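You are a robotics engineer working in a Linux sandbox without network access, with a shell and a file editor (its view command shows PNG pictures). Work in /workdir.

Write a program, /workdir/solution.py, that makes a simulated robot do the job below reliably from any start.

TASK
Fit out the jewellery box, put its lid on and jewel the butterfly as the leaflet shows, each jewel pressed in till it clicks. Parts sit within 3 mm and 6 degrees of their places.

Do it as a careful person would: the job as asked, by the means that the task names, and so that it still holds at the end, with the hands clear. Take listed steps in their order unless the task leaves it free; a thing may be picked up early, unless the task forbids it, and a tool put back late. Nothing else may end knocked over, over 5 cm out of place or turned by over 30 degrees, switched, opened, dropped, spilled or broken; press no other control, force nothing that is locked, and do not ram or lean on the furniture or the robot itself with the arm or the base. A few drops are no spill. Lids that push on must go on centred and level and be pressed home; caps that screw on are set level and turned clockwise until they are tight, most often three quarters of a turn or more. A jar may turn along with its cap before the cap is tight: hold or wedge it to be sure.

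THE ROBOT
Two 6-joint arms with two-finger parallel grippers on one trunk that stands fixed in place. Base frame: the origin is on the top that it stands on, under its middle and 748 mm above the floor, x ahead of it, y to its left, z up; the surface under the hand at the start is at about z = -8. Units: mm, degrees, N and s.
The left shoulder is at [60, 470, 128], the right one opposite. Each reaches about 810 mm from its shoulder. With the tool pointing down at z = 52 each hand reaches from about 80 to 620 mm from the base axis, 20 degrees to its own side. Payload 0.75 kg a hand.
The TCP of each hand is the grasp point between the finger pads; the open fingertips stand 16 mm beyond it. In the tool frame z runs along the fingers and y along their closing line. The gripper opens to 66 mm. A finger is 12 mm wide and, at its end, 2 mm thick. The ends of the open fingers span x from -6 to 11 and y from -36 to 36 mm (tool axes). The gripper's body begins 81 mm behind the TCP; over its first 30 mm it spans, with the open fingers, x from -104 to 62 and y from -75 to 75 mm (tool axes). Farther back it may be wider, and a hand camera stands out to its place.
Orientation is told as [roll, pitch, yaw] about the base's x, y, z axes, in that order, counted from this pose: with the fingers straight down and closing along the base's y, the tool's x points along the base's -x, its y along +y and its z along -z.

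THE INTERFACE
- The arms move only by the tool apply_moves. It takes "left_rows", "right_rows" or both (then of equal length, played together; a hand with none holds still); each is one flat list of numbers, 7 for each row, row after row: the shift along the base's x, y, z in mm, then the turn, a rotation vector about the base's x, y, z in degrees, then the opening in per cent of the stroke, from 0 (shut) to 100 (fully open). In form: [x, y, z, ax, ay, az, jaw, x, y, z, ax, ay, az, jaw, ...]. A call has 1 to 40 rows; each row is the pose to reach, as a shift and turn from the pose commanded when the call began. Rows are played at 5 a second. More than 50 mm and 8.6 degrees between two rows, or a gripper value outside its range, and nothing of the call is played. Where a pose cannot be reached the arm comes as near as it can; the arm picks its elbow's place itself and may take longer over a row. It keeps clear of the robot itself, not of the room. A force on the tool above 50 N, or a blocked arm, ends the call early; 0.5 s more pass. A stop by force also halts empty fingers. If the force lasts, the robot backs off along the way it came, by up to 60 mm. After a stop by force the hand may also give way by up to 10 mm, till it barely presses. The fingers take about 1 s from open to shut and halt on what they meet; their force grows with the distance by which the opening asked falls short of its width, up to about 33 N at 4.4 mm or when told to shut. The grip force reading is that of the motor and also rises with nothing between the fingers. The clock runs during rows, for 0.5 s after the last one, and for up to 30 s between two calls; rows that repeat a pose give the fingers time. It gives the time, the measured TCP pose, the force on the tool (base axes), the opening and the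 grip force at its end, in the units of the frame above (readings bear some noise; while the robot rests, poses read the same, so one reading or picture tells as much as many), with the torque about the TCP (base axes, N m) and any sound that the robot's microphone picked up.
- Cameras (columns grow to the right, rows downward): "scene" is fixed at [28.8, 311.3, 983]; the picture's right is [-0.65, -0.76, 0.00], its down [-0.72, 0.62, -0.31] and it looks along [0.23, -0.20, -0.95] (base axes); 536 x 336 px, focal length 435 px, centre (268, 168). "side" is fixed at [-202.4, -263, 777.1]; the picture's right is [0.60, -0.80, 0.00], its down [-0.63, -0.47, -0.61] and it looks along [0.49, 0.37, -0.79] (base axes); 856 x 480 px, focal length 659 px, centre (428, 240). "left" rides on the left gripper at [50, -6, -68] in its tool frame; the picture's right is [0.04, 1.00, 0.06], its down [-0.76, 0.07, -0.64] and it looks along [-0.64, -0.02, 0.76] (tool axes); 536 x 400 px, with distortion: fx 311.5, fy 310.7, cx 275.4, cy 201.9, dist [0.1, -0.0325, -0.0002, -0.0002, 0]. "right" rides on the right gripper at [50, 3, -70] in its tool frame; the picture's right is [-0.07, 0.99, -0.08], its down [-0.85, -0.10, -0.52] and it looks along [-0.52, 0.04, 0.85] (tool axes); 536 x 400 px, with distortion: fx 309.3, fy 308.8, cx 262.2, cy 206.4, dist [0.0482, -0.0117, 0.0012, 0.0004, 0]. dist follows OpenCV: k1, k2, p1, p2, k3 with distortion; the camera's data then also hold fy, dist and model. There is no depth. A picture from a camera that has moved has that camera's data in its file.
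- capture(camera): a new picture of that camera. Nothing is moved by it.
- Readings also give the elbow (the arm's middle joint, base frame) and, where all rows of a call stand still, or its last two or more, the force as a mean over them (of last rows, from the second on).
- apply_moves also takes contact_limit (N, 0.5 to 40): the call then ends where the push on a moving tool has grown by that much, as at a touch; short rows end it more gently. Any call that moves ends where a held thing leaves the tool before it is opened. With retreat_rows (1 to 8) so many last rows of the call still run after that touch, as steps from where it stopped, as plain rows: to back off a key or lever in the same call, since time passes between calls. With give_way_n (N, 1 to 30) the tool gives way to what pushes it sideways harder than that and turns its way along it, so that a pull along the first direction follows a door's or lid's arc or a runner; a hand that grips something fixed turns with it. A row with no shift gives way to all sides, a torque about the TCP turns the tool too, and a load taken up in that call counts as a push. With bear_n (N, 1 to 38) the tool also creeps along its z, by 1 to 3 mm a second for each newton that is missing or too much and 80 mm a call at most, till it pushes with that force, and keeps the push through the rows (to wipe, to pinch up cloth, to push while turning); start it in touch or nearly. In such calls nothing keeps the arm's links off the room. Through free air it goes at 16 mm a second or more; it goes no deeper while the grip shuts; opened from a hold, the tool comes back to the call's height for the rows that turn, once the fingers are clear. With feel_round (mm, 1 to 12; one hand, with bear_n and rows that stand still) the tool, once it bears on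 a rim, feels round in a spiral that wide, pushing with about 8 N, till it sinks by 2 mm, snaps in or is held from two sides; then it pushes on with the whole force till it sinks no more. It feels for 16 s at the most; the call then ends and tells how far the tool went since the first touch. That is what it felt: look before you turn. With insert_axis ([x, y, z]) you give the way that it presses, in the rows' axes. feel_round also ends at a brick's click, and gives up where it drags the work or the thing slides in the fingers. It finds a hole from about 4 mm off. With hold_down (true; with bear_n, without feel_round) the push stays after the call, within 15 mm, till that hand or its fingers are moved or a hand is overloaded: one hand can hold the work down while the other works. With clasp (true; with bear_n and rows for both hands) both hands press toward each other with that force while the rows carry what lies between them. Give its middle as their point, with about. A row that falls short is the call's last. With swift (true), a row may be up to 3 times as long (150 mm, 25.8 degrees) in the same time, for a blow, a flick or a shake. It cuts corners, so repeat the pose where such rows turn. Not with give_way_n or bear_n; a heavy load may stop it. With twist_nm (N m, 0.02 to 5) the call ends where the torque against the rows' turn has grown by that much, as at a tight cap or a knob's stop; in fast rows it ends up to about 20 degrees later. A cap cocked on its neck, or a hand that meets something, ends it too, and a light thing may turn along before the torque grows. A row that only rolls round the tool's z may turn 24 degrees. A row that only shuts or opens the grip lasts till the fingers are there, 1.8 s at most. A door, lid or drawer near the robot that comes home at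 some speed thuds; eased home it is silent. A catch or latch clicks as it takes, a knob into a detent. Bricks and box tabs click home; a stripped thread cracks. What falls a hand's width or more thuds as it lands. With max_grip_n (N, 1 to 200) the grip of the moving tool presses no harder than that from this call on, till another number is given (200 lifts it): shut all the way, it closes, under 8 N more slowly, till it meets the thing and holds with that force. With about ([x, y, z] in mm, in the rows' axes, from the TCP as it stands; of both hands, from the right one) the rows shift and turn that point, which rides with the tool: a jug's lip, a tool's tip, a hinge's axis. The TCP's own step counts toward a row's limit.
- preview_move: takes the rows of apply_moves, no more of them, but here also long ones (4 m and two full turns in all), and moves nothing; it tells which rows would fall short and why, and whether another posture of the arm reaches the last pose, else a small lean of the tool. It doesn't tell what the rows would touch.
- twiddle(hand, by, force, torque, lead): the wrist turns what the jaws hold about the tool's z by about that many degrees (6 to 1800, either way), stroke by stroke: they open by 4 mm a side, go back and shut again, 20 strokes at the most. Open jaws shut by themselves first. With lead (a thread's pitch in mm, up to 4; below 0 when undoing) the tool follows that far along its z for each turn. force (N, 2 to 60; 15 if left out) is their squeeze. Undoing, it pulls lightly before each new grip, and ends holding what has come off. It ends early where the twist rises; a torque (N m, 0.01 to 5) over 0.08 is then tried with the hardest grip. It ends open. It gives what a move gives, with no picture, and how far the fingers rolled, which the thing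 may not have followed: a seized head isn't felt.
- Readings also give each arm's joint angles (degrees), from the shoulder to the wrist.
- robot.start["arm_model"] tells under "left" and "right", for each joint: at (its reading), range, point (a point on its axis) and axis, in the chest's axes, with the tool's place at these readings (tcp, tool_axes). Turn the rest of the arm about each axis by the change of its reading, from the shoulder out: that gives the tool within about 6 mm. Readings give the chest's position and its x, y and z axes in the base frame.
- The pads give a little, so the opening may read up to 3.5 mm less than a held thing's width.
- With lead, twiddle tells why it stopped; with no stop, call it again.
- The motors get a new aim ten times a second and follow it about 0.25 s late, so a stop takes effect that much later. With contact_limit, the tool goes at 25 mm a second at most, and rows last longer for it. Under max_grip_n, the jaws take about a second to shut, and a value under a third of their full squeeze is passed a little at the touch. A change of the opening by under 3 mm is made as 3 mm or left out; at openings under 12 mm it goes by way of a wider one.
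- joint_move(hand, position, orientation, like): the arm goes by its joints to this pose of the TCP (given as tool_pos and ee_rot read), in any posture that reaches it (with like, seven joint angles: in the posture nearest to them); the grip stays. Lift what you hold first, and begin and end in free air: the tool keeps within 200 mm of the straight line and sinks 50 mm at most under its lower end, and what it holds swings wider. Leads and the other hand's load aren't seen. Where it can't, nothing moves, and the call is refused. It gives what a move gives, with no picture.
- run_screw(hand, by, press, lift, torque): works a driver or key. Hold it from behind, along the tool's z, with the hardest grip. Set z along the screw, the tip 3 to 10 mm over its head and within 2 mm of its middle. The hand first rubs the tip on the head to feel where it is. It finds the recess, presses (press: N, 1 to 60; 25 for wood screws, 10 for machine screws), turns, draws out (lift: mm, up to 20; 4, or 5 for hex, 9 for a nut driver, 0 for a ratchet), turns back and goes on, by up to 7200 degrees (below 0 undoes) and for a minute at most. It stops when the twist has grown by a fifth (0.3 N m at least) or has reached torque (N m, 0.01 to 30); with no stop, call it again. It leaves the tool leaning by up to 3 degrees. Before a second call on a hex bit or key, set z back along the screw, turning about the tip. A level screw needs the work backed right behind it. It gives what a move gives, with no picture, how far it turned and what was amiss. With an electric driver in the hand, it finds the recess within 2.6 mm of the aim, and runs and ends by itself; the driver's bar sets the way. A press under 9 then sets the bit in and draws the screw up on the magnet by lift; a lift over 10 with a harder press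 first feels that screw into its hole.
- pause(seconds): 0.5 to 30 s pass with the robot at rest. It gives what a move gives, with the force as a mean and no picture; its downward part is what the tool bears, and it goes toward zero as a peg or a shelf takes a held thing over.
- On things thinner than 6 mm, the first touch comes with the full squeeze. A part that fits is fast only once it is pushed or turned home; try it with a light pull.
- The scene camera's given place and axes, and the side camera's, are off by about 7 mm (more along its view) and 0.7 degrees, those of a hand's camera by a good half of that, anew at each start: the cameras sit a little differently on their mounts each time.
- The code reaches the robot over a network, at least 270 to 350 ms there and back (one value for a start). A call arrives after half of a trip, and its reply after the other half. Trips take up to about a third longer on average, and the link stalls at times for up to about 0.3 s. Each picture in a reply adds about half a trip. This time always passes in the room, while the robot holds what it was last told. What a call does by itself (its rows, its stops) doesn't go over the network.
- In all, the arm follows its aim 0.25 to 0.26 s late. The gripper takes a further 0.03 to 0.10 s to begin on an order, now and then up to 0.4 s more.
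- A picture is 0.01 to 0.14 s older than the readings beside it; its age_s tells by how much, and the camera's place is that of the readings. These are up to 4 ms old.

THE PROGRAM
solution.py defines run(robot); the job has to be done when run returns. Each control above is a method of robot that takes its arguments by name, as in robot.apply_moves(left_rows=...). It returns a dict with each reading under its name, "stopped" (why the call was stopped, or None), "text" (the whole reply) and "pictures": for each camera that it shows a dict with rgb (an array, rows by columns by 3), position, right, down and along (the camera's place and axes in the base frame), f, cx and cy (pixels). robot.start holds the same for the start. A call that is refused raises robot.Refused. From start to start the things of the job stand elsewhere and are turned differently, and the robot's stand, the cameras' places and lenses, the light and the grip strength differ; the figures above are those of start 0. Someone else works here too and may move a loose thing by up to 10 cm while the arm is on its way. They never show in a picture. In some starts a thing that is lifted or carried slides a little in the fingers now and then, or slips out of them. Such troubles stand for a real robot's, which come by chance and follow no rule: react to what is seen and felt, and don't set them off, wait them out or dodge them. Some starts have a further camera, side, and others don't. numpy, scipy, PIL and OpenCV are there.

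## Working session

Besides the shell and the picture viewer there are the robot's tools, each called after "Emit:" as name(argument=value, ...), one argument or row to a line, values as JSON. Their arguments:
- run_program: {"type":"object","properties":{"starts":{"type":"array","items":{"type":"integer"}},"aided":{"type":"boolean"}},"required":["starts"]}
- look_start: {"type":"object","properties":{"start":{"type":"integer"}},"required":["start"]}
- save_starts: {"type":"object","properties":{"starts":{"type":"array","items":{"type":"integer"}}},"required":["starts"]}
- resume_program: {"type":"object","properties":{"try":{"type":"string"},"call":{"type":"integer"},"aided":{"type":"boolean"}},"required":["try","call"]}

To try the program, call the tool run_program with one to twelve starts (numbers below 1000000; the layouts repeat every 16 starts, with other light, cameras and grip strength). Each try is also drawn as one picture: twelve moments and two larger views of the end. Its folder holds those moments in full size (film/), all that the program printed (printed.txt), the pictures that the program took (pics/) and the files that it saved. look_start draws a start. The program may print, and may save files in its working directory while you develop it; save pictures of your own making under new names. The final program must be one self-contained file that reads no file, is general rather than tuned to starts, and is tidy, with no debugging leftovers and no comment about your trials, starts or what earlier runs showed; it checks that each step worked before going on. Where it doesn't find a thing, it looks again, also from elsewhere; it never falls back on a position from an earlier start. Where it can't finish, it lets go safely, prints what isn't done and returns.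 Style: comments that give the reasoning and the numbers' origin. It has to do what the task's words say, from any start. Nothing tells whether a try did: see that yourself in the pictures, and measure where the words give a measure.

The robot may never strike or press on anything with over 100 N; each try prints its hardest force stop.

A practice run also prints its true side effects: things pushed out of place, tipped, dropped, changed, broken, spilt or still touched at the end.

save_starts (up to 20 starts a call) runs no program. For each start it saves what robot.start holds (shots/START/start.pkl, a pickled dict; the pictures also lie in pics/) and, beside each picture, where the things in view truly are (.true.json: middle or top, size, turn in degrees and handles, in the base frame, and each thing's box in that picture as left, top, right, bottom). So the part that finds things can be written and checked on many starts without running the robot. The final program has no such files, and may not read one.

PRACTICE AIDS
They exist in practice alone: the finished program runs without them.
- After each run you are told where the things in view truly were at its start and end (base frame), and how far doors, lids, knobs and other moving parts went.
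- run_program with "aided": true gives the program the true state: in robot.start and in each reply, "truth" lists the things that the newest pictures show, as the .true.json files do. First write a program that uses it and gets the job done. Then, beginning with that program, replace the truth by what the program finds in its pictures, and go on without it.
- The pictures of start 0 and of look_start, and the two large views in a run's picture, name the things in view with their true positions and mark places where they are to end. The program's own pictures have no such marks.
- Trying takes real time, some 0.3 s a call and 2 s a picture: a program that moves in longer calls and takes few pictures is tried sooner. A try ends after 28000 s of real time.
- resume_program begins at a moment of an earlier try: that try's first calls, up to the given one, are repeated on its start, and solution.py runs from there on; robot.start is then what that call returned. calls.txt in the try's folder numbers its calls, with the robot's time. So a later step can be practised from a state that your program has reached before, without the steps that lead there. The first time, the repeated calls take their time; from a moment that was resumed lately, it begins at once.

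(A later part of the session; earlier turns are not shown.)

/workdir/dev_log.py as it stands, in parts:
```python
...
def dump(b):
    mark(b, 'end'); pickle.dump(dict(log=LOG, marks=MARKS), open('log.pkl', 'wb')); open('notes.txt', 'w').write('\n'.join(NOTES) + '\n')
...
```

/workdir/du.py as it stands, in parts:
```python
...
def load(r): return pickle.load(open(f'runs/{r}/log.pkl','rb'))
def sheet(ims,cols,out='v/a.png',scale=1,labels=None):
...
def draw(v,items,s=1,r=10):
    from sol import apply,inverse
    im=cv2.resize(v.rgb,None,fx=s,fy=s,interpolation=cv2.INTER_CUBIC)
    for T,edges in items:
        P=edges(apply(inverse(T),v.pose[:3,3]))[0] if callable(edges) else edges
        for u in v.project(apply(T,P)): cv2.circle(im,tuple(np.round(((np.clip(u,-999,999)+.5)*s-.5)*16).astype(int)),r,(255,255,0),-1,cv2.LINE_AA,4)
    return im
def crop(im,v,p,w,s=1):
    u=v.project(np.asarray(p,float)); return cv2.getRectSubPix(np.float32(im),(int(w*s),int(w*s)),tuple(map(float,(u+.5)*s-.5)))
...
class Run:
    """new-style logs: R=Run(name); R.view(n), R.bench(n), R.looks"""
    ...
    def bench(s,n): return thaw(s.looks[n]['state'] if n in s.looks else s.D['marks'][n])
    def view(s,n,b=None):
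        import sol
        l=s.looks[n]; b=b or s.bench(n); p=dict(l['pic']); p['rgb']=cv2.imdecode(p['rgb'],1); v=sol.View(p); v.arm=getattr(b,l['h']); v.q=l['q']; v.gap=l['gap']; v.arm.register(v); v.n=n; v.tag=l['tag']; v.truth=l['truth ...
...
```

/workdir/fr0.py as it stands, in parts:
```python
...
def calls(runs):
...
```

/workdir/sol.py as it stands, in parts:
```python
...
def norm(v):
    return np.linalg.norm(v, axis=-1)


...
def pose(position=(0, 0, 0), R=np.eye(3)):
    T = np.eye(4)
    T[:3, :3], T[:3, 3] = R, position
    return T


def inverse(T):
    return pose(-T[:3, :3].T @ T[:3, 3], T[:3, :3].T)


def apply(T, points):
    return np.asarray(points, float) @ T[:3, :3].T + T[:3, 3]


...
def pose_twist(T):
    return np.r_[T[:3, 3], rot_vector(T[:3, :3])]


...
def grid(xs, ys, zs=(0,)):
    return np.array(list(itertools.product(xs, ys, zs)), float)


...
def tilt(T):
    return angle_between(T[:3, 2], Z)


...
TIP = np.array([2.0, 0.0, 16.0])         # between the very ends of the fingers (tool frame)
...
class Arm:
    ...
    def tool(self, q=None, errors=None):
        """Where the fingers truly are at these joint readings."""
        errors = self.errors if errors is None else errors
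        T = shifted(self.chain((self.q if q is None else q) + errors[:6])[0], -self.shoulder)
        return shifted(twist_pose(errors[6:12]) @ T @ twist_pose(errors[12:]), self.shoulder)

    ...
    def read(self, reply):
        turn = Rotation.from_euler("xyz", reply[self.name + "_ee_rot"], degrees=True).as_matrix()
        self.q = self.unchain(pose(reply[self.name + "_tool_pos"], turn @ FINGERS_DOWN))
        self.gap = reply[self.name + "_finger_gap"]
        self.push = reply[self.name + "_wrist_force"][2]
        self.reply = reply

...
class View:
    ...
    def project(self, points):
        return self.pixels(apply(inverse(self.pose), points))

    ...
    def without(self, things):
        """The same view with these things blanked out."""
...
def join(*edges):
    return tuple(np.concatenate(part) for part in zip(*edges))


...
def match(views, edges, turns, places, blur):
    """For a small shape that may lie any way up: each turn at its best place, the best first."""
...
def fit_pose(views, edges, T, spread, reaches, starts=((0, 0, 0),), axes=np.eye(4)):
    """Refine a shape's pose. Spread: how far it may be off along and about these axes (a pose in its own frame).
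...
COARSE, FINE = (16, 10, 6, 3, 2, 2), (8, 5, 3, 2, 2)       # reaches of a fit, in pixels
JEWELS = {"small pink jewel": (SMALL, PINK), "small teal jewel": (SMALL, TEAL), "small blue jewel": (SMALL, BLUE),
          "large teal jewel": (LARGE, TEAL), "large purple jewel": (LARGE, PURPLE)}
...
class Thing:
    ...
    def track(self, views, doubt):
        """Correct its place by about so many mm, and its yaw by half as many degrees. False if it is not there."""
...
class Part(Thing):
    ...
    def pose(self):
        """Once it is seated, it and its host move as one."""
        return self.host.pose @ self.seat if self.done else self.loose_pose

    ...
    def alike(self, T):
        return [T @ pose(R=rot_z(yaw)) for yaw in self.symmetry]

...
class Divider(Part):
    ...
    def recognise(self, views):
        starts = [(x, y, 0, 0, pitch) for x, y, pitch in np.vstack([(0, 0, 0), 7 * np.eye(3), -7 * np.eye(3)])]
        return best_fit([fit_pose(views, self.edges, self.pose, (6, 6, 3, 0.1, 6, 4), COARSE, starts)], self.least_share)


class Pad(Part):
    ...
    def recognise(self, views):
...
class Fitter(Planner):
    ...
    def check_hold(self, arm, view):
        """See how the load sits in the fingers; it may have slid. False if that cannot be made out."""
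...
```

```bash
cd /workdir && cat > st3.py <<'EOF'
# true motion of the load in the fingers between successive looks (from truth, 1 mm resolution)
from du import *; from sol import *; import sys,glob,os
np.set_printoptions(precision=1)
for d in sorted(glob.glob('runs/%s*'%sys.argv[1])):
    r=os.path.basename(d); R=Run(r); prev=None
    for n in sorted(R.calls):
        l=R.calls[n]
        if l['kind']!='look':
            if 'lower' in l['tag'] or 'jaws' in l['tag'] or l['tag'][:2]==['glide','seat']: prev=None
            if l['r']['stopped'] and 'left the tool' in l['r']['stopped']: print(r,n,'LEFT TOOL',l['tag'][:3])
            continue
        b=R.bench(n); a=getattr(b,l['h'])
        if not a.load: prev=None; continue
        T=[t for t in l['truth'] or [] if t['name'].endswith(a.load.name)]
        if not T: continue
        t=min(T,key=lambda t:norm(t['centre']-a.load.pose[:3,3])); e=t['centre']-(a.tool()@inverse(a.grasp.pose))[:3,3]
        if norm(e)>25: continue
        e=np.r_[e,t['tilt']-tilt(a.tool()@inverse(a.grasp.pose))]
        if prev is not None and (abs(e[2]-prev[2])>2.4 or abs(e[3]-prev[3])>4 or norm(e[:2]-prev[:2])>5): print(r,n,a.load.name,l['tag'][:2],e-prev)
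        prev=e
EOF
OMP_NUM_THREADS=1 python3 st3.py 020; grep -h "no longer" -B3 runs/020_start{32,36}/notes.txt | cut -c1-170
```

```text
020_start33 142 long divider ['aim', 'seat'] [-2.2  1.1 -4.3  0.5]
020_start34 289 short divider ['set_down', 'recover'] [-1.8 -3.9 -0.6  8.1]
020_start34 378 short divider ['set_down', 'recover'] [-3.  -6.8  0.   6.1]
020_start34 418 short divider ['set_down', 'recover'] [ 0.8  1.5 -3.1  2.3]
020_start38 144 long divider ['aim', 'seat'] [-1.4 -0.7 -5.4 -0.7]
020_start38 651 jewel ['look_at', 'close_views'] [-0.9 -1.7  2.9 28.8]
020_start38 653 jewel ['aim', 'seat'] [-0.1  1.5 -2.3 -6.7]
020_start38 707 jewel ['set_down', 'recover'] [12.3 -3.9  0.7 -0.1]
020_start38 1048 LEFT TOOL ['jaws', 'pick', 'carry']
020_start38 1306 jewel ['aim', 'seat'] [-0.5  0.3 -0.   9.1]
020_start42 400 short divider ['set_down', 'recover'] [ 0.3  1.2 -0.6  8. ]
020_start42 445 short divider ['look_at', 'close_views'] [ 0.5  1.2 -0.   5. ]
020_start42 447 short divider ['look_at', 'close_views'] [ -0.4  -0.9   1.2 -10.4]
020_start42 461 short divider ['set_down', 'recover'] [ 0.1  2.4 -0.3  7.9]
020_start46 796 jewel ['set_down', 'carry'] [ 0.4 -1.8  2.2 88.3]
020_start46 964 jewel ['aim', 'seat'] [ 1.5 -2.3 -2.5 -0. ]
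020_start51 309 ring pad ['aim', 'seat'] [ -0.4  -0.7  -0.7 -29.6]
020_start51 579 jewel ['aim', 'seat'] [-1.   0.5 -2.9  0.4]
968 2206s lower from [-0.4  1.8 10.1] to [2.5 3.  4.7] push 12.20
971 2210s check_hold gap 22.30 0.62/26 [ 0.2 -0.1  0.   0.1  0.8  0. ] slid [ 0.3  0.1 -1.4] [0.1 0.3 0. ] TRUE large pur [358 242 114] y140 t0
971 2210s track lid 3 FAILED 0.30/21 [-2.5  0.3 -0.3 -0.  -0.  -1.7]
971 2210s TROUBLE the lid is no longer where it was
--
504 1209s inspect left True ['ring pad'] [278.  345.2  18.2] y175 t7 TRUE purple ri [274 349  19] y-5 t0 off [-2.   2.1 -0.9  3.8  6.   0.1]
504 1209s plan left lean 0 at [0.  0.  2.5] cost 72.93 open 55.00 direct 0.2s
508 1220s track ring pad 3 FAILED 0.46/73 [-0.4  1.  -1.3 -0.   0.  -1.6]
508 1220s TROUBLE the ring pad is no longer where it was
--
514 1232s plan left lean 10 at [0.  0.5 2.7] cost 71.73 open 50.00 direct 0.2s
518 1241s track ring pad 3 True 0.65/84 [-0.1  1.1 -2.8  0.  -0.   2.2]
520 1244s track ring pad 1 FAILED 0.56/70 [ 1.3  0.4 -0.2 -0.  -0.  -0.2]
520 1244s TROUBLE the ring pad is no longer where it was
--
682 1607s inspect left True ['small tea'] [268.2 -41.8  13.6] y60 t57 TRUE small tea [267 -36   8] y26 t0 
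682 1607s plan right lean -40 at [ 1.7  0.  -2. ] cost 9.22 open 28.00 VIA TABLE 1.4s
687 1628s track jewel 3 FAILED 0.60/40 [ 0.3  1.3 -0.4 -0.  -0.   0.4]
687 1628s TROUBLE the jewel is no longer where it was
693 1650s inspect left True ['small tea'] [267.8 -40.7  12. ] y40 t45 TRUE small tea [267 -36   8] y26 t0 
693 1650s plan left lean 10 at [-0.3  0.  -1.7] cost 31.99 open 28.00 direct 1.1s
697 1660s track jewel 3 FAILED 0.34/14 [-2.1 -2.3  0.2  0.  -0.   0. ]
697 1660s TROUBLE the jewel is no longer where it was
--
993 2281s check_hold gap 22.30 0.63/33 [ 0.3  0.1 -0.2  0.1  0.1 -0. ] slid [-0.3  0.1 -0.4] [ 0.1 -0.  -0. ] TRUE large pur [224 -35  43] y-121 t0
995 2287s check_hold gap 22.30 0.71/37 [-0.2 -0.  -0.1  0.   0.8  0. ] slid [-0.5  0.1 -0.5] [ 0.1  0.8 -0. ] TRUE large pur [226 362 107] y-33 t1
995 2287s track lid 3 FAILED 0.49/52 [-0.8 -0.9  0.5  0.  -0.  -0.8]
995 2287s TROUBLE the lid is no longer where it was
```

```bash
cd /workdir && cat > st4.py <<'EOF'
from du import *; from sol import *; import sys,glob,os
np.set_printoptions(precision=1)
for d in sorted(glob.glob('runs/%s*'%sys.argv[1])):
    r=os.path.basename(d); R=Run(r); b=None; row=None
    for n in sorted(R.calls):
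        l=R.calls[n]
        if l['kind']=='look':
            if row and row[1]: print(row[0],' '.join(row[1]))
            row=None
            if 'aim' not in l['tag']: continue
            b=R.bench(min(k for k in R.looks if k>=n)); nx=[k for k in R.looks if k>n]
            arm=b.working; p=arm.load
            if b.lid.done or p is b.lid: break
            v=R.view(n,b); b.check_hold(arm,v); b.box.track([v.without([p])],1)
            T=[t for t in l['truth'] if p.name in t['name']]; t=max(T,key=lambda t:t['centre'][2]) if T else {'tilt':-1}
            if sys.argv[2] in p.name: row=['%s %d %s %s g%d l%d t%d'%(r[9:],n,p.name[:2],arm.name[0],apply(arm.grasp.pose,TIP)[0],arm.grasp.lean,t['tilt']),[]]
        elif row and l['tag'][:2]==['glide','seat']:
            arm.read(l['r']); P=arm.tool()@arm.hold; S=min(p.alike(p.host.pose@p.seat),key=lambda S:norm(pose_twist(inverse(S)@P)[3:])); o=pose_twist(inverse(S)@P)
            if len(l['args'][arm.name+'_rows'])>7*12: row[1].append('%s'%o[[0,1,2,5]])
EOF
OMP_NUM_THREADS=1 python3 st4.py 020 divider
```

```text
32 138 lo l g0 l-20 t3 [-2.5 -0.3 24.6 -0.1] [-2.3 -0.  17.6  0.2]
32 182 sh l g-30 l0 t5 [-0.9 -0.5 24.9  0.3] [-0.7 -0.5 23.5  0.1] [-0.3 -0.6 59.8  0.1]
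32 192 sh l g-30 l0 t4 [-0.9 -0.9 25.6 -0. ] [-0.6 -0.8 24.4  0.1]
32 200 sh l g-30 l0 t4 [-0.7 -0.  24.7  0.1] [-0.4  0.4 20.6  0. ]
32 242 sh l g-22 l-10 t5 [-1.3 -0.3 27.6 -0. ] [-0.7  0.1 24.3 -0.1]
32 250 sh l g-22 l-10 t3 [-1.5 -0.3 25.4 -0.1] [-1.3  0.9 23.3  0.2] [ 0.4  0.6 61.1  0.2]
32 260 sh l g-22 l-10 t4 [-1.7 -0.6 24.7 -0.1] [-1.6  0.5 18.6  0. ] [-1.3 -1.5 59.6  0.4]
32 271 sh l g-22 l-10 t3 [-3.2 -0.1 25.4  0.1] [-3.  -0.3 18.3  0.2]
33 144 lo l g0 l-20 t3 [-1.9 -1.2 24.8 -0.3] [-1.8 -0.7 17.  -0.2]
33 184 sh l g-22 l-10 t4 [-1.1 -0.8 23.7 -0.3] [-0.9  0.3 19.3  0. ]
33 234 sh l g-22 l-20 t5 [-1.8  0.1 24.3 -0. ] [-1.6 -0.3 19.8 -0.3]
34 141 lo l g-14 l-10 t3 [-1.7 -0.5 24.4 -0.1] [-1.1 -0.5 17.3 -0. ]
34 181 sh l g-22 l-10 t4 [-1.6 -0.8 23.8 -0.2] [-1.7 -0.2 21.9  0.2] [-1.8 -0.3 21.7  0.1] [-0.1  0.4 58.5 -0. ]
34 193 sh l g-22 l-10 t4 [-2.1 -1.  24.3 -0.5] [-2.5 -0.5 22.2  0.1] [-2.5 -0.6 21.8  0.1] [-2.4 -0.7 58.9 -0.1]
34 203 sh l g-22 l-10 t5 [-1.9 -0.8 24.7 -0.2] [-1.8  0.1 20.5  0.2]
34 244 sh l g-22 l0 t2 [-0.5 -1.7 26.4 -0.4] [-0.  -0.2 18.   0.3] [-0.3  0.6 59.4  0.4]
34 256 sh l g-22 l0 t2 [-0.  -1.6 26.5 -0.1] [-0.3 -0.4 18.5  0.1] [-0.5  0.6 59.2  0.1]
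34 267 sh l g-22 l0 t3 [ 0.3 -1.6 26.  -0. ] [ 0.4 -0.5 17.9  0.4] [-0.1  0.8 59.8  0.5]
34 279 sh l g-22 l0 t2 [ 2.   0.6 33.7 -0.1]
34 320 sh l g-22 l0 t4 [-1.5 -0.2 26.2  0.3] [-1.1  0.7 23.3  0.1] [-1.   0.9 61.2  0.1]
34 328 sh l g-22 l0 t4 [-1.  -0.8 26.4 -0.3] [-0.9  0.7 22.2  0.1] [-0.4  0.7 19.2  0.1] [-1.1  0.9 61.   0.1]
34 337 sh l g-22 l0 t4 [-0.5 -0.5 26.4 -0.5] [ 0.2  0.6 23.4 -0.5] [ 0.   2.7 61.4  0. ]
34 345 sh l g-22 l0 t4 [-1.6 -1.1 26.9 -0.6] [-1.7  0.2 24.2 -0.1]
34 353 sh l g-22 l0 t5 [-1.7  1.5 26.9  0.5] [-0.6  2.  25.5  0.4]
34 361 sh l g-22 l0 t5 [ 6.6  0.1 35.9  2.6]
36 142 lo l g0 l0 t3 [-1.6 -0.  24.4 -0. ] [-1.8 -0.3 17.5  0. ]
36 186 sh l g-22 l0 t4 [-0.4 -1.  25.9 -0.3] [-0.2  0.1 21.  -0.1] [-0.1  0.3 19.  -0.2] [-0.7  1.3 62.4 -0.1]
36 195 sh l g-22 l0 t4 [-0.6 -0.9 26.3 -0.5] [ 0.1  0.5 19.1 -0.2] [-1.3  2.4 61.8  0.2]
36 205 sh l g-22 l0 t3 [-0.2 -0.5 25.  -0.2] [ 0.1  0.9 18.4 -0. ] [-2.2  1.2 60.3  0. ]
36 219 sh l g-22 l0 t3 [-1.1 -0.5 26.  -0.2] [-1.   0.3 20.1 -0.3] [-0.9  0.5 17.3 -0.4]
36 262 sh l g-22 l0 t4 [-0.2 -1.6 24.4 -0.4] [-0.4 -1.1 19.5  0. ] [-0.4 -1.6 15.5  0.2]
38 146 lo l g0 l10 t3 [-2.7 -1.2 24.8  0. ] [-2.6 -0.7 17.4 -0.1]
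38 189 sh l g-22 l0 t3 [ 0.3 -0.3 26.6 -0.1] [ 0.9 -0.8 18.2 -0.4] [ 1.  -0.9 14.9 -0.1] [-1.7  0.3 60.   0.3]
38 200 sh l g-22 l0 t3 [ 0.3 -1.2 25.9 -0.5] [ 0.4 -0.8 17.6 -0.4] [-2.5  1.5 60.5  0.2]
38 214 sh l g-22 l0 t4 [ 0.1 -0.9 25.8 -0.2] [ 0.6 -0.8 17.5 -0.1] [-2.4  2.  59.3 -0.2]
38 226 sh l g-22 l0 t4 [-0.2 -1.6 25.4 -0.8] [-0.5 -0.9 18.8 -0.3] [-0.6 -0.5 18.2 -0.5] [-4.1  0.9 59.6  0.3]
38 241 sh l g-22 l0 t3 [-0.3 -0.4 25.6 -0.2] [-0.2  0.  17.8 -0.2]
38 279 sh l g-22 l-10 t3 [ 1.4 -1.3 26.4 -1. ] [ 0.8 -1.4 19.2 -0.1] [ 0.7 -0.8 14.5 -0.2]
41 142 lo l g0 l-10 t3 [-1.5 -0.7 24.   0.1] [-1.1 -0.5 17.6 -0.1]
41 181 sh l g-22 l0 t3 [-1.  -0.6 25.3 -0.1] [-0.7  0.2 22.3 -0.3] [-0.7  0.3 19.9 -0.3] [-0.4  0.5 60.2 -0. ]
41 190 sh l g-22 l0 t3 [-1.1 -0.9 26.  -0.2] [-1.   0.1 22.1 -0.3] [-0.4  0.  18.  -0.3]
41 231 sh l g-22 l-10 t4 [ 0.7 -0.7 24.2 -0.1] [ 0.3 -0.7 18.1  0. ] [-0.9  0.2 59.3  0. ]
41 243 sh l g-22 l-10 t3 [ 1.2 -2.  26.4 -0.2] [ 0.2 -1.5 17.4 -0.2]
42 212 lo l g-14 l-10 t3 [-0.5 -0.8 26.6 -0.2] [-0.9 -0.9 18.7 -0.2] [ 0.5 -0.6 61.7  0. ]
42 223 lo l g-14 l-10 t3 [-1.1 -0.6 26.  -0.1] [-1.  -0.6 18.4 -0.1]
42 262 sh l g-22 l-10 t3 [-0.2 -0.5 24.9 -0.5] [-0.1  0.  17.3 -0.1]
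42 300 sh l g-30 l0 t4 [-0.5  0.3 24.   0.1] [-1.2 -0.2 20.8  0.2] [-1.  -0.5 19.8  0.1] [-3.8 -1.2 60.2 -0.6]
42 309 sh l g-30 l0 t2 [-0.4  0.1 25.   0.1] [-0.5 -0.2 20.6  0.1] [-0.6  0.1 17.8  0.3] [-3.5 -1.6 60.6 -0.6]
42 319 sh l g-30 l0 t3 [ 0.  -0.5 24.  -0.3] [ 0.1 -0.1 20.2  0.1] [-2.7 -0.1 59.7 -0.4]
42 330 sh l g-30 l0 t3 [-1.2  0.1 24.3  0.3] [-2.4 -0.3 19.7  0.5] [-4.3 -1.2 59.9 -0.2]
42 339 sh l g-30 l0 t3 [-0.2  0.8 24.3  0.4] [-0.3  0.6 20.   0.4] [ 0.1  0.6 16.2  0.5] [-3.3 -0.2 59.8 -0.3]
42 349 sh l g-30 l0 t3 [-0.3 -0.6 23.9  0. ] [-0.9 -1.1 19.2  0.3] [-3.3 -1.6 60.  -0.3]
42 359 sh l g-30 l0 t3 [-0.  -0.5 23.8 -0.1] [-0.4 -0.7 19.3 -0. ] [-1.6 -0.2 59.9 -0.3]
42 369 sh l g-30 l0 t4 [ 0.1  0.5 24.8  0.2] [ 0.1  0.9 19.   0.2] [-3.1  0.  60.  -0.5]
42 380 sh l g-30 l0 t3 [-1.4  0.8 25.   0.4] [-1.9  1.7 19.6  0.4] [-4.2  1.  60.1  0.2]
42 390 sh l g-30 l0 t4 [ 1.2 -5.  35.3 -0.7]
42 430 sh l g-22 l0 t4 [ 0.  -2.7 34.5  0.2]
42 451 sh l g-22 l0 t10 [-2.4 -3.7 34.8 -0.7]
42 492 sh l g-22 l0 t5 [-1.3 -0.4 24.2 -0.3] [-1.1 -0.1 21.3  0.2] [-0.8 -0.3 16.8  0.4]
46 148 lo l g0 l0 t4 [-1.3 -0.6 26.  -0.1] [-0.9  0.4 19.6  0.2]
46 191 sh l g-22 l0 t5 [-0.2 -0.6 24.8  0.1] [-0.2 -0.8 23.5  0.4]
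46 199 sh l g-22 l0 t5 [-0.8  0.1 25.4  0.2] [-1.  -0.2 24.5  0.4]
46 209 sh l g-22 l0 t5 [-1.1 -0.7 25.8  0.2] [-1.  -1.2 24.7  0.2]
46 218 sh l g-22 l0 t3 [-3.  -3.  28.8  0.3] [-2.3 -4.5 28.2  0.5]
46 228 sh l g-22 l0 t12 [-2.3 -0.7 29.2 -0. ] [-0.5 -1.2 21.4 -0.1] [-0.3 -0.8 15.9 -0. ] [-1.8 -2.5 59.8 -0.3]
46 270 sh l g-22 l0 t4 [-0.8 -0.1 25.8  0.1] [-0.7 -0.1 22.2  0.3] [-0.6 -0.4 21.   0.1] [-1.2 -2.2 61.  -0.4]
46 279 sh l g-22 l0 t3 [-0.1 -0.9 24.9 -0.1] [-0.8 -0.6 23.  -0.1] [-3.2 -2.5 60.3 -0.5]
46 287 sh l g-22 l0 t2 [-1.5 -3.2 27.8  0.5] [-1.3 -1.7 19.7 -0.3] [-0.3 -2.2 59.3  0. ]
46 332 sh l g-22 l0 t4 [-0.5 -0.9 24.4 -0.4] [-0.6 -0.2 21.1  0.3] [-0.7 -0.5 20.   0.1] [-3.2 -3.2 60.8 -0.3]
46 342 sh l g-22 l0 t4 [-0.9 -0.7 24.3 -0.2] [-0.7 -0.7 23.1 -0. ] [-4.  -2.3 60.4 -0.5]
46 350 sh l g-22 l0 t3 [-1.5 -4.3 27.6 -0.5] [-1.1 -5.2 27.4  0.1]
46 360 sh l g-22 l0 t12 [-1.2 -0.5 24.2  0.4] [ 0.1 -1.5 18.   0.7] [-0.7 -0.6 13.   0.4] [-2.  -0.4 58.6  0.3]
46 411 sh l g-22 l0 t3 [-3.9 -0.5 25.3 -0.4] [-3.6 -0.4 18.2 -0. ]
46 454 sh l g-22 l0 t3 [-3.6 -0.6 24.3 -0. ] [-3.2 -0.3 16.9  0.3]
47 142 lo l g-14 l-10 t3 [-1.3 -0.5 22.7 -0.1] [-1.1 -0.6 16.1 -0.1]
47 180 sh l g-30 l0 t4 [-0.2 -0.9 24.5 -0.3] [-0.1  0.  20.9 -0.3] [-0.3  0.2 19.8 -0.4] [-3.5 -0.4 59.6  0.5]
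47 191 sh l g-30 l0 t4 [-0.4 -0.3 24.1 -0.1] [-0.6  0.4 22.  -0.2] [-0.7  0.4 21.3 -0.4] [-3.6 -1.4 59.6  0.3]
47 202 sh l g-30 l0 t4 [-0.3 -1.  24.  -0.1] [-0.7 -0.3 22.4 -0.3] [-0.4  0.2 21.1 -0.3] [-3.4 -0.7 59.1  0.2]
47 211 sh l g-30 l0 t4 [-0.8 -1.  24.7 -0.3] [-0.9  0.2 23.3 -0.4] [-3.6 -1.  59.7  0.1]
47 219 sh l g-30 l0 t3 [-0.1  2.7 28.8 -0.4] [-1.3  3.7 26.9 -0.1]
47 229 sh l g-30 l0 t1 [-3.5 -1.  24.   0.2] [-3.1 -1.8 17.   0.1] [-4.  -0.8 59.8 -0.2]
47 274 sh l g-22 l0 t4 [-0.5 -0.4 24.9 -0.1] [-0.5  0.1 21.3 -0.3] [-0.3 -0.3 13.8 -0.3]
47 315 sh l g-22 l-10 t4 [-1.1 -0.8 24.9 -0.1] [-1.   0.7 23.   0.3] [-2.3 -0.2 58.9  0.7]
47 324 sh l g-22 l-10 t4 [-3.   0.2 25.9  0.1] [-2.5  0.9 20.2  0.2] [-2.8  0.6 59.8 -0.3]
47 333 sh l g-22 l-10 t4 [-3.2  0.2 25.2  0.1] [-3.   0.3 19.4  0.3]
51 136 lo r g0 l0 t4 [-1.1 -5.3 28.2 -0.4] [-1.2 -5.1 28.  -0.6]
51 150 lo r g0 l0 t4 [-1.7 -1.4 26.6 -0.6] [-1.4 -0.5 18.2 -0.1]
51 196 sh r g-22 l0 t4 [-0.4  3.4 29.7 -0.4] [ 0.2  4.4 27.6 -0.2]
51 204 sh r g-22 l0 t4 [-0.   0.2 24.8 -0.5] [ 0.4  0.3 19.2 -0.2] [ 0.5  0.5 16.7 -0.2]
51 253 sh r g-22 l0 t4 [-0.7 -0.6 24.2  0.2] [-0.2 -0.5 20.5  0.3] [-0.1 -1.  16.8  0.1]
```

```bash
cd /workdir && grep -h "adjust\|table\|locate" runs/020_start42/notes.txt | sed 's/\[[^]]\{60,\}\]//g' | cut -c1-150; echo; awk '$1>=775 && $1<=850' runs/020_start46/notes.txt | grep -v "track\|lower" | cut -c1-175; echo;  awk '$1>=290 && $1<=335' runs/020_start51/notes.txt | grep -v "track" | cut -c1-175
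```

```text
75 200s adjust FAILED 25
145 410s adjust True 28
191 538s table -2.33   [120.4 208.6  -2.3] y-92 t0 TRUE walnut je [116 209  24] y-91 t0
447 1208s locate box [105.  219.5  -2.7] y-87 t0 TRUE walnut je [100 219  24] y-86 t0
622 1591s locate box [103.1 217.7  -2.2] y-86 t0 TRUE walnut je [ 98 219  24] y-85 t0

777 1870s inspect left True ['small blu'] [240.5 -54.2  18. ] y-160 t44 TRUE small blu [238 -58  12] y144 t0 
777 1870s plan left lean -40 at [ 1.7  0.  -2. ] cost 2.58 open 28.00 VIA TABLE 1.3s
794 1917s check_hold gap 15.70 0.51/22 [ 0.3 -0.   0.  -0.  -0.2  0. ] slid [-0.4  0.   0.6] [0.  0.1 0. ] TRUE small blu [238 -58  46] y144 t0
796 1923s check_hold gap 15.70 0.51/23 [-0.  -0.1  0.   0.1 -0.  -0. ] slid [-0.4  0.   0.6] [0.  0.1 0. ] TRUE small blu [126  33  32] y159 t45
809 1951s inspect left True ['small blu'] [126.1  32.9   8.3] y45 t44 TRUE small blu [125  31   5] y160 t43 
809 1951s plan left lean 0 at [ 0.   0.  -1.7] cost 11.49 open 28.00 direct 0.7s
821 1979s check_hold gap 16.00 0.76/28 [-0.8  0.  -0.1 -0.   0.5  0. ] slid [1.1 0.  0. ] [-0.   0.8  0. ] TRUE small blu [124  31  40] y160 t43
823 1987s check_hold gap 16.00 0.83/29 [ 0.1  0.1 -0.1 -0.  -0.1  0. ] slid [ 1.2  0.1 -0.1] [-0.   0.8  0. ] TRUE small blu [280 181 112] y-35 t3
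825 1991s check_hold gap 16.00 0.81/30 [ 0.1 -0.  -0.  -0.   0.2 -0. ] slid [ 1.3  0.1 -0.1] [-0.  1.  0.] TRUE small blu [283 181  74] y-35 t2
835 2013s heard: snap
838 2018s press push 10.40 off [ 1.2 -0.5  1.7] clicks 1
845 2030s inspect left True ['small blu'] [280.2 183.1  62.6] y0 t0 TRUE small blu [280 180  61] y-36 t0 off [ 0.3 -0.2  1.   0.   0.  -3.3]
845 2030s MARK 
845 2030s ===== 10 small blue jewel
850 2046s inspect right True ['small blu'] [ 292.3 -131.8    8.6] y-80 t43 TRUE small blu [ 291 -134    5] y-85 t43 
850 2046s plan right lean -20 at [ 0.7  0.  -1.9] cost 13.92 open 28.00 VIA TABLE 2.0s

292 790s lower from [-0.2  0.2 -0. ] to [-0.2  0.2 -0. ] push 4.60
295 795s check_hold gap 34.20 0.84/116 [ 0.4  0.1 -0.8  0.3 -0.2  0.2] slid [ 0.5  0.1 -0.9] [ 0.3 -0.3  0.2] TRUE purple ri [ 377 -304   55] y98 t0
297 805s check_hold gap 34.20 0.66/90 [ 0.2  0.  -0.2  0.1  1.2 -0.1] slid [ 0.9  0.1 -1.1] [0.4 0.9 0.1] TRUE purple ri [277  46 113] y-154 t0
299 808s check_hold gap 34.20 0.64/87 [ 0.3 -0.  -0.3 -0.   1.3  0.1] slid [ 1.3  0.1 -1.4] [0.4 2.2 0.1] TRUE purple ri [280  46  67] y-155 t2
307 832s check_hold gap 34.60 0.76/81 [ -0.5  -0.1  -0.3  -0.  -16.7   0.3] slid [-0.7 -0.  -1.6] [  0.4 -14.5   0.5] TRUE purple ri [280  45 105] y-155 t19
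309 836s check_hold gap 34.60 0.75/80 [-0.3  0.   0.7 -0.   0.9 -0. ] slid [-0.9  0.  -0.8] [  0.3 -13.7   0.5] TRUE purple ri [279  47  67] y-154 t2
318 864s lower from [0.4 0.3 2.7] to [0.6 0.8 0.3] push 4.40
325 883s in_box 0.95/192 [0.1 0.6 1.2 0.3 0.  0.7]
325 883s inspect left True ['ring pad'] [281.5  46.7  21.1] y-154 t0 TRUE purple ri [278  47  19] y-153 t0 off [0.1 0.6 1.2 0.3 0.  0.7]
```

```bash
cd /workdir && cat > t29.py <<'EOF'
from du import *; from sol import *; import sys
ims=[];lab=[]
for a in sys.argv[1:]:
    r,n=a.split(':'); n=int(n); R=Run(r); ns=[k for k in R.looks if k<=n][-2:]; b=R.bench(n); b2=R.bench(min(k for k in R.looks if k>n))
    V=[R.view(k,b) for k in ns]
    k=min([k for k,j in enumerate(b.jewels) if j.lost and not j.done],key=lambda k:norm(V[1].project(b.jewels[k].pose[:3,3])-(270,135)))
    j=b.jewels[k]; print(a,j.kinds,j.pose[:3,3],b.table); p=j.pose[:3,3]
    j2=b2.jewels[k] if k<len(b2.jewels) else j
    for v in V: ims+=[crop(draw(v,[],3),v,p,80,3),crop(draw(v,[(j2.pose,j2.edges)],3),v,p,80,3)]; lab+=[a[-6:],v.n]
sheet(ims,4,labels=lab)
EOF
OMP_NUM_THREADS=1 python3 t29.py 020_start46:777 020_start36:682 020_start36:693 020_start38:496
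```

```text
020_start46:777 ['small blue jewel'] [237.57 -56.68  12.73] -3.2674923787991874
020_start36:682 ['small teal jewel', 'large teal jewel'] [269.83 -40.15   9.59] -6.414815785256655
020_start36:693 ['small teal jewel'] [268.21 -41.85  13.59] -6.414815785256655
020_start38:496 ['small pink jewel'] [290.    53.    10.56] -5.440541558886702
```

View /workdir/v/a.png

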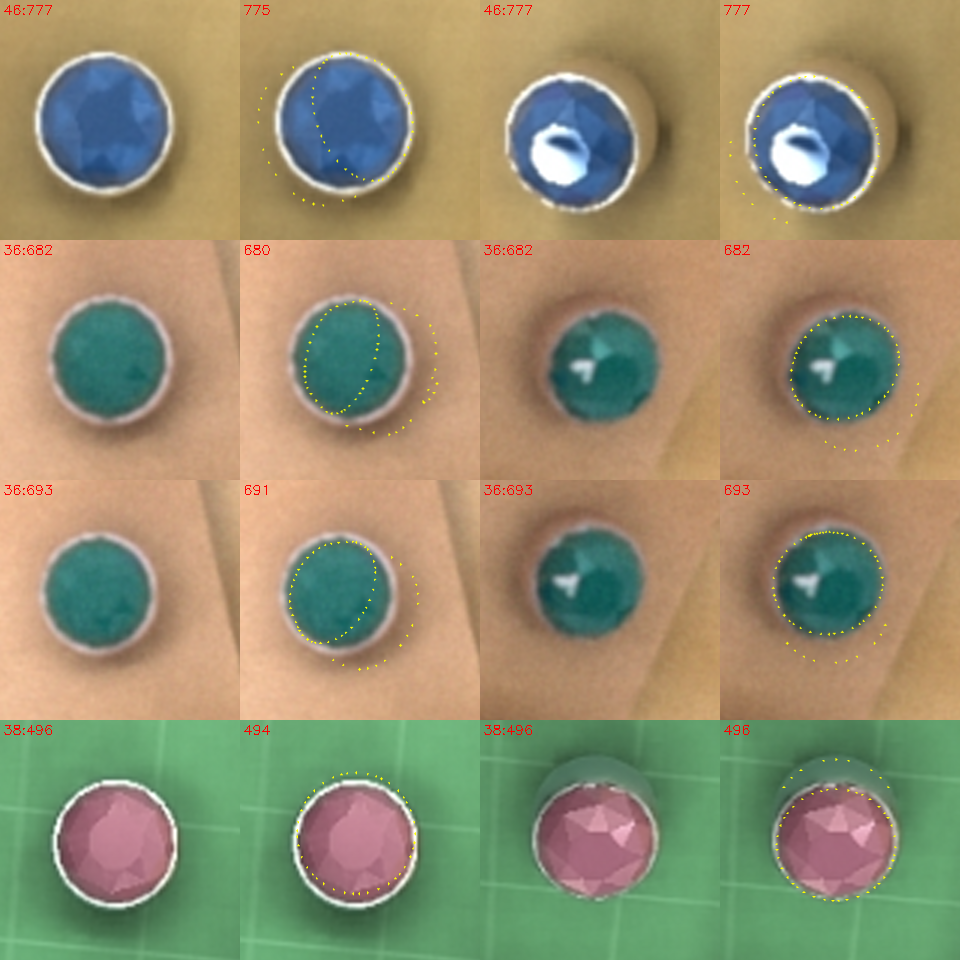

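```bash
cd /workdir && cat > t30.py <<'EOF'
# collect jewel inspections -> jw.pkl ; print disagreement of the two views for upright ones
from du import *; from sol import *; import sys,glob,os
np.set_printoptions(precision=1)
out=[]
for d in sorted(sum([glob.glob('runs/%s*'%a) for a in sys.argv[1:]],[])):
    r=os.path.basename(d); R=Run(r); ns=[n for n in sorted(R.looks) if R.looks[n]['tag'][:3]==['look_at','close_views','inspect']]; line=[]
    for n1,n2 in zip(ns[::2],ns[1::2]):
        b=R.bench(n2)
        if not b.lid.done: continue
        V=[R.view(k,b) for k in (n1,n2)]
        c=[j for j in b.jewels if j.lost and not j.done]
        if not c: continue
        j=min(c,key=lambda j:norm(V[1].project(j.pose[:3,3])-(270,135)))
        T=[t for t in V[1].truth or [] if t['name'].endswith('jewel')]
        t=min(T,key=lambda t:norm(t['centre']-j.pose[:3,3])) if T else None
        if t and norm(t['centre']-j.pose[:3,3])>16: t=None
        out.append((r,n1,n2,b.jewels.index(j),t))
        if t and t['tilt']<3:
            e=partial(jewel_edges,*JEWELS[t['name']]); z=t['centre'][2]-b.table; z=b.table+min((10.5,15.5,65),key=lambda h:abs(h-z+1))
            F=[fit_pose([v],e,match([v],e,[np.eye(3)],grid(*[np.arange(-10.5,11,1.5)]*2)+(*j.pose[:2,3],z),0.8)[0],(3,3,.01,.01,.01,.01),FINE) for v in V]
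            line.append('%s%.1f'%(V[0].arm.name[0],norm((F[0].pose-F[1].pose)[:3,3])))
    print(r,' '.join(line))
pickle.dump(out,open('jw.pkl','wb'))
EOF
OMP_NUM_THREADS=1 python3 t30.py 020
```

```text
020_start32 r0.7 l0.9 l0.3 l0.8 l0.4 l1.1 l0.3 r0.6 l0.7 l1.0 r0.7 l0.8 l0.3 l0.7 l1.1 l0.2 l0.6 l0.5 l0.5 l0.7 l0.8 l0.4 r0.8 l0.1 r0.5 l0.9 l0.4
020_start33 l0.6 l0.9
020_start34 
020_start36 l0.7 l0.4 l1.0 l0.9 l0.9 l0.7 l1.4 l0.6 l1.1 l1.1 l0.6 l1.1 l0.6 l1.2 l0.2 l0.9 l0.3 l0.7 l0.2 l0.5 l0.1 l0.8 l0.3 l0.7 l0.3
020_start38 r0.5 l0.2 l0.1 l0.5 l0.3 l1.0
020_start41 r1.4 l0.2 l1.1 r1.4 l0.8 r1.2 l0.3 l0.4 l0.6 l0.7 l1.3 r1.4 l0.8 l0.8 r1.0 l0.9 l0.3 l0.4 l1.1 r0.7 l0.6 l1.0 r1.5 l0.9 l0.2 l0.5 l0.8 r1.2 l0.6 l0.9 r1.6 l0.8 l0.3 l0.8 l0.8 r1.5 l0.6 r1.3 l0.8 l0.5 l0.4 l0.9
020_start42 l0.7 l0.8 l0.8 l0.5 l0.8 l0.6 l0.7 l0.7 r0.6 l0.8 l0.5 r0.2 l0.7 l0.7 l0.6 l0.1 l0.8 l0.4 l1.3 l0.6 l0.9 l0.5 r0.8 l0.6 l0.7
020_start46 l0.8 l0.3 l0.7 l1.1 l1.1 l0.7 l0.8 l0.1 l0.7 l0.5 l0.5 l0.5 l0.8 l0.4 l0.3 l0.8 l1.0 l0.8 l0.8 l0.7 l0.5 l0.6
020_start47 r1.0 l0.6 l0.6 l1.0 l0.1 l0.8 l0.5 l0.4 l0.5 r0.6 l0.6 l0.7 l0.2 l0.6 l0.3 r1.5 l0.6 l0.9 l0.0 l0.5 l0.3 r0.3 l0.6 l0.1 r0.8 l0.4 l0.9 l0.6 l0.5
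020_start51 r0.4 r0.6 r0.6 l0.4 r0.4 r0.8 l0.2 r0.3 l0.2 r0.1 r1.1 r0.3 l0.2 r0.4 r0.6 r0.6 r0.6 r0.9 r0.7 l0.2 r0.2 l0.3 r0.3 l0.3 l0.2
```

```bash
cd /workdir && cat > t31.py <<'EOF'
from du import *; from sol import *; import sol,sys
np.set_printoptions(precision=1)
J=pickle.load(open('jw.pkl','rb'))
for a in sys.argv[1:]:
    r,n=a.split(':'); _,n1,n2,k,t=[x for x in J if x[0]==r and x[2]==int(n)][0]
    R=Run(r); b=R.bench(n2); V=[R.view(m,b) for m in (n1,n2)]; j=b.jewels[k]; fits=[]
    f0=sol.fit_pose
    def fp(*a,**k): f=f0(*a,**k); f.T0=a[2]; fits.append(f); return f
    sol.fit_pose=fp; j.recognise(V); sol.fit_pose=f0
    print(a,t and (t['name'],t['centre'],t['tilt']),b.table,j.pose[:3,3])
    for f in sorted(fits,key=lambda f:-f.worth)[:3]+[f for f in fits if tilt(f.pose)<1 or tilt(f.pose)>179][:2]: print('  ',f.kind,'%.2f %.2f %d t%d'%(f.worth,f.share,f.found,tilt(f.pose)),f.T0[:3,3],f.pose[:3,3],f.values[6:])
EOF
OMP_NUM_THREADS=1 python3 t31.py 020_start46:777 020_start36:682 020_start38:496; awk '/===== 6/,0' runs/020_start41/notes.txt | grep "take_stock\|pin \[188\|TROUB" | cut -c1-330 | sed 's/board.*t0 \[/[/' | head -8
```

```text
020_start46:777 ('small blue jewel', [238.0, -58.0, 12.0], 0) -3.2674923787991874 [237.6 -56.7  12.7]
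   small blue jewel 0.73 0.75 80 t44 [242.1 -53.7  15.7] [240.5 -54.2  18. ] [ 0.1 -0.1]
   small blue jewel 0.70 0.86 77 t0 [239.1 -55.2  15.7] [239.4 -56.   16. ] [-0.5  0.5]
   small blue jewel 0.64 0.66 79 t40 [239.1 -52.2  15.7] [239.  -52.7  14.3] [0.2 0.6]
   small blue jewel 0.70 0.86 77 t0 [239.1 -55.2  15.7] [239.4 -56.   16. ] [-0.5  0.5]
   small blue jewel 0.07 0.77 97 t179 [239.1 -55.2  15.7] [239.5 -55.1  14.7] [-0.   0.2]
020_start36:682 ('small teal jewel', [267.0, -36.0, 8.0], 0) -6.414815785256655 [269.8 -40.1   9.6]
   small teal jewel 0.66 0.67 80 t56 [268.3 -41.6  12.6] [268.2 -41.8  13.6] [-0.3  0.2]
   small teal jewel 0.63 0.64 74 t44 [266.8 -40.1  12.6] [267.6 -40.5  12.2] [-0.  -0.4]
   small teal jewel 0.58 0.69 62 t0 [269.8 -38.6  12.6] [269.7 -40.    9. ] [-0.4 -0.1]
   small teal jewel 0.58 0.69 62 t0 [269.8 -38.6  12.6] [269.7 -40.    9. ] [-0.4 -0.1]
   small teal jewel 0.16 0.76 96 t179 [269.8 -38.6  12.6] [269.8 -39.1   9.3] [0.2 0.4]
020_start38:496 ('small pink jewel', [290.0, 55.0, 4.0], 0) -5.440541558886702 [290.   53.   10.6]
   small pink jewel 0.80 0.96 86 t0 [290.   53.    7.6] [290.5  53.6   8.5] [0.2 0.8]
   small pink jewel 0.63 0.66 71 t44 [287.   51.5   4.6] [287.9  53.1  10. ] [-0.1 -0.4]
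   small pink jewel 0.63 0.67 71 t44 [287.   53.    7.6] [288.   53.3  10.5] [-0.1 -0.2]
   small pink jewel 0.80 0.96 86 t0 [290.   53.    7.6] [290.5  53.6   8.5] [0.2 0.8]
   small pink jewel 0.14 0.77 97 t179 [290.   53.    7.6] [289.5  53.6   5.9] [0.  0.1]
488 1190s take_stock [ 239 -135]1 [287 -10]2 [249  31]1 [ 344 -192]1 [245  -8]2 [243 -51]1 [283 -55]2 [292  29]2 [ 191 -109]5 [ 328 -293]5 [ 169 -363]5 [ 411 -274]5 [509 144]1 [511  90]1 [558  86]2
552 1341s take_stock [248  32]5 [ 238 -136]5 [286 -11]5 [ 343 -191]5 [244 -52]5 [246  -9]5 [284 -52]5 [291  30]5 [ 190 -110]5 [ 165 -364]5 [ 327 -292]5 [ 391 -413]5 [510  88]5 [506 139]5 [549 145]5
619 1573s TROUBLE the small pink jewel is nowhere to be seen
637 1613s take_stock [ 239 -135]1 [249  31]1 [287 -10]2 [ 344 -192]1 [245 -10]2 [243 -51]1 [283 -55]2 [290  29]2 [ 191 -109]5 [ 328 -293]5 [ 169 -363]5 [487 170]5
701 1769s take_stock [248  32]5 [ 238 -136]5 [286 -11]5 [244 -52]5 [ 343 -191]5 [246  -9]5 [284 -52]5 [291  30]5 [ 190 -110]5 [ 163 -362]5 [ 391 -413]5 [ 327 -292]5 [512  88]5 [508 139]5 [549 145]5
768 1999s TROUBLE the small pink jewel is nowhere to be seen
786 2038s take_stock [ 239 -135]1 [249  31]1 [287 -10]2 [ 344 -192]1 [245 -10]2 [243 -51]1 [283 -55]2 [290  29]2 [ 191 -109]5 [ 328 -293]5 [ 411 -274]5 [ 169 -363]5 [485 156]5
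854 2205s take_stock [248  32]5 [ 238 -136]5 [286 -11]5 [244 -52]5 [ 343 -191]5 [246  -9]5 [284 -52]5 [291  30]5 [ 190 -110]5 [ 163 -362]5 [49 28]5 [ 391 -413]5 [ 327 -292]5 [510  88]5 [506 139]5
```

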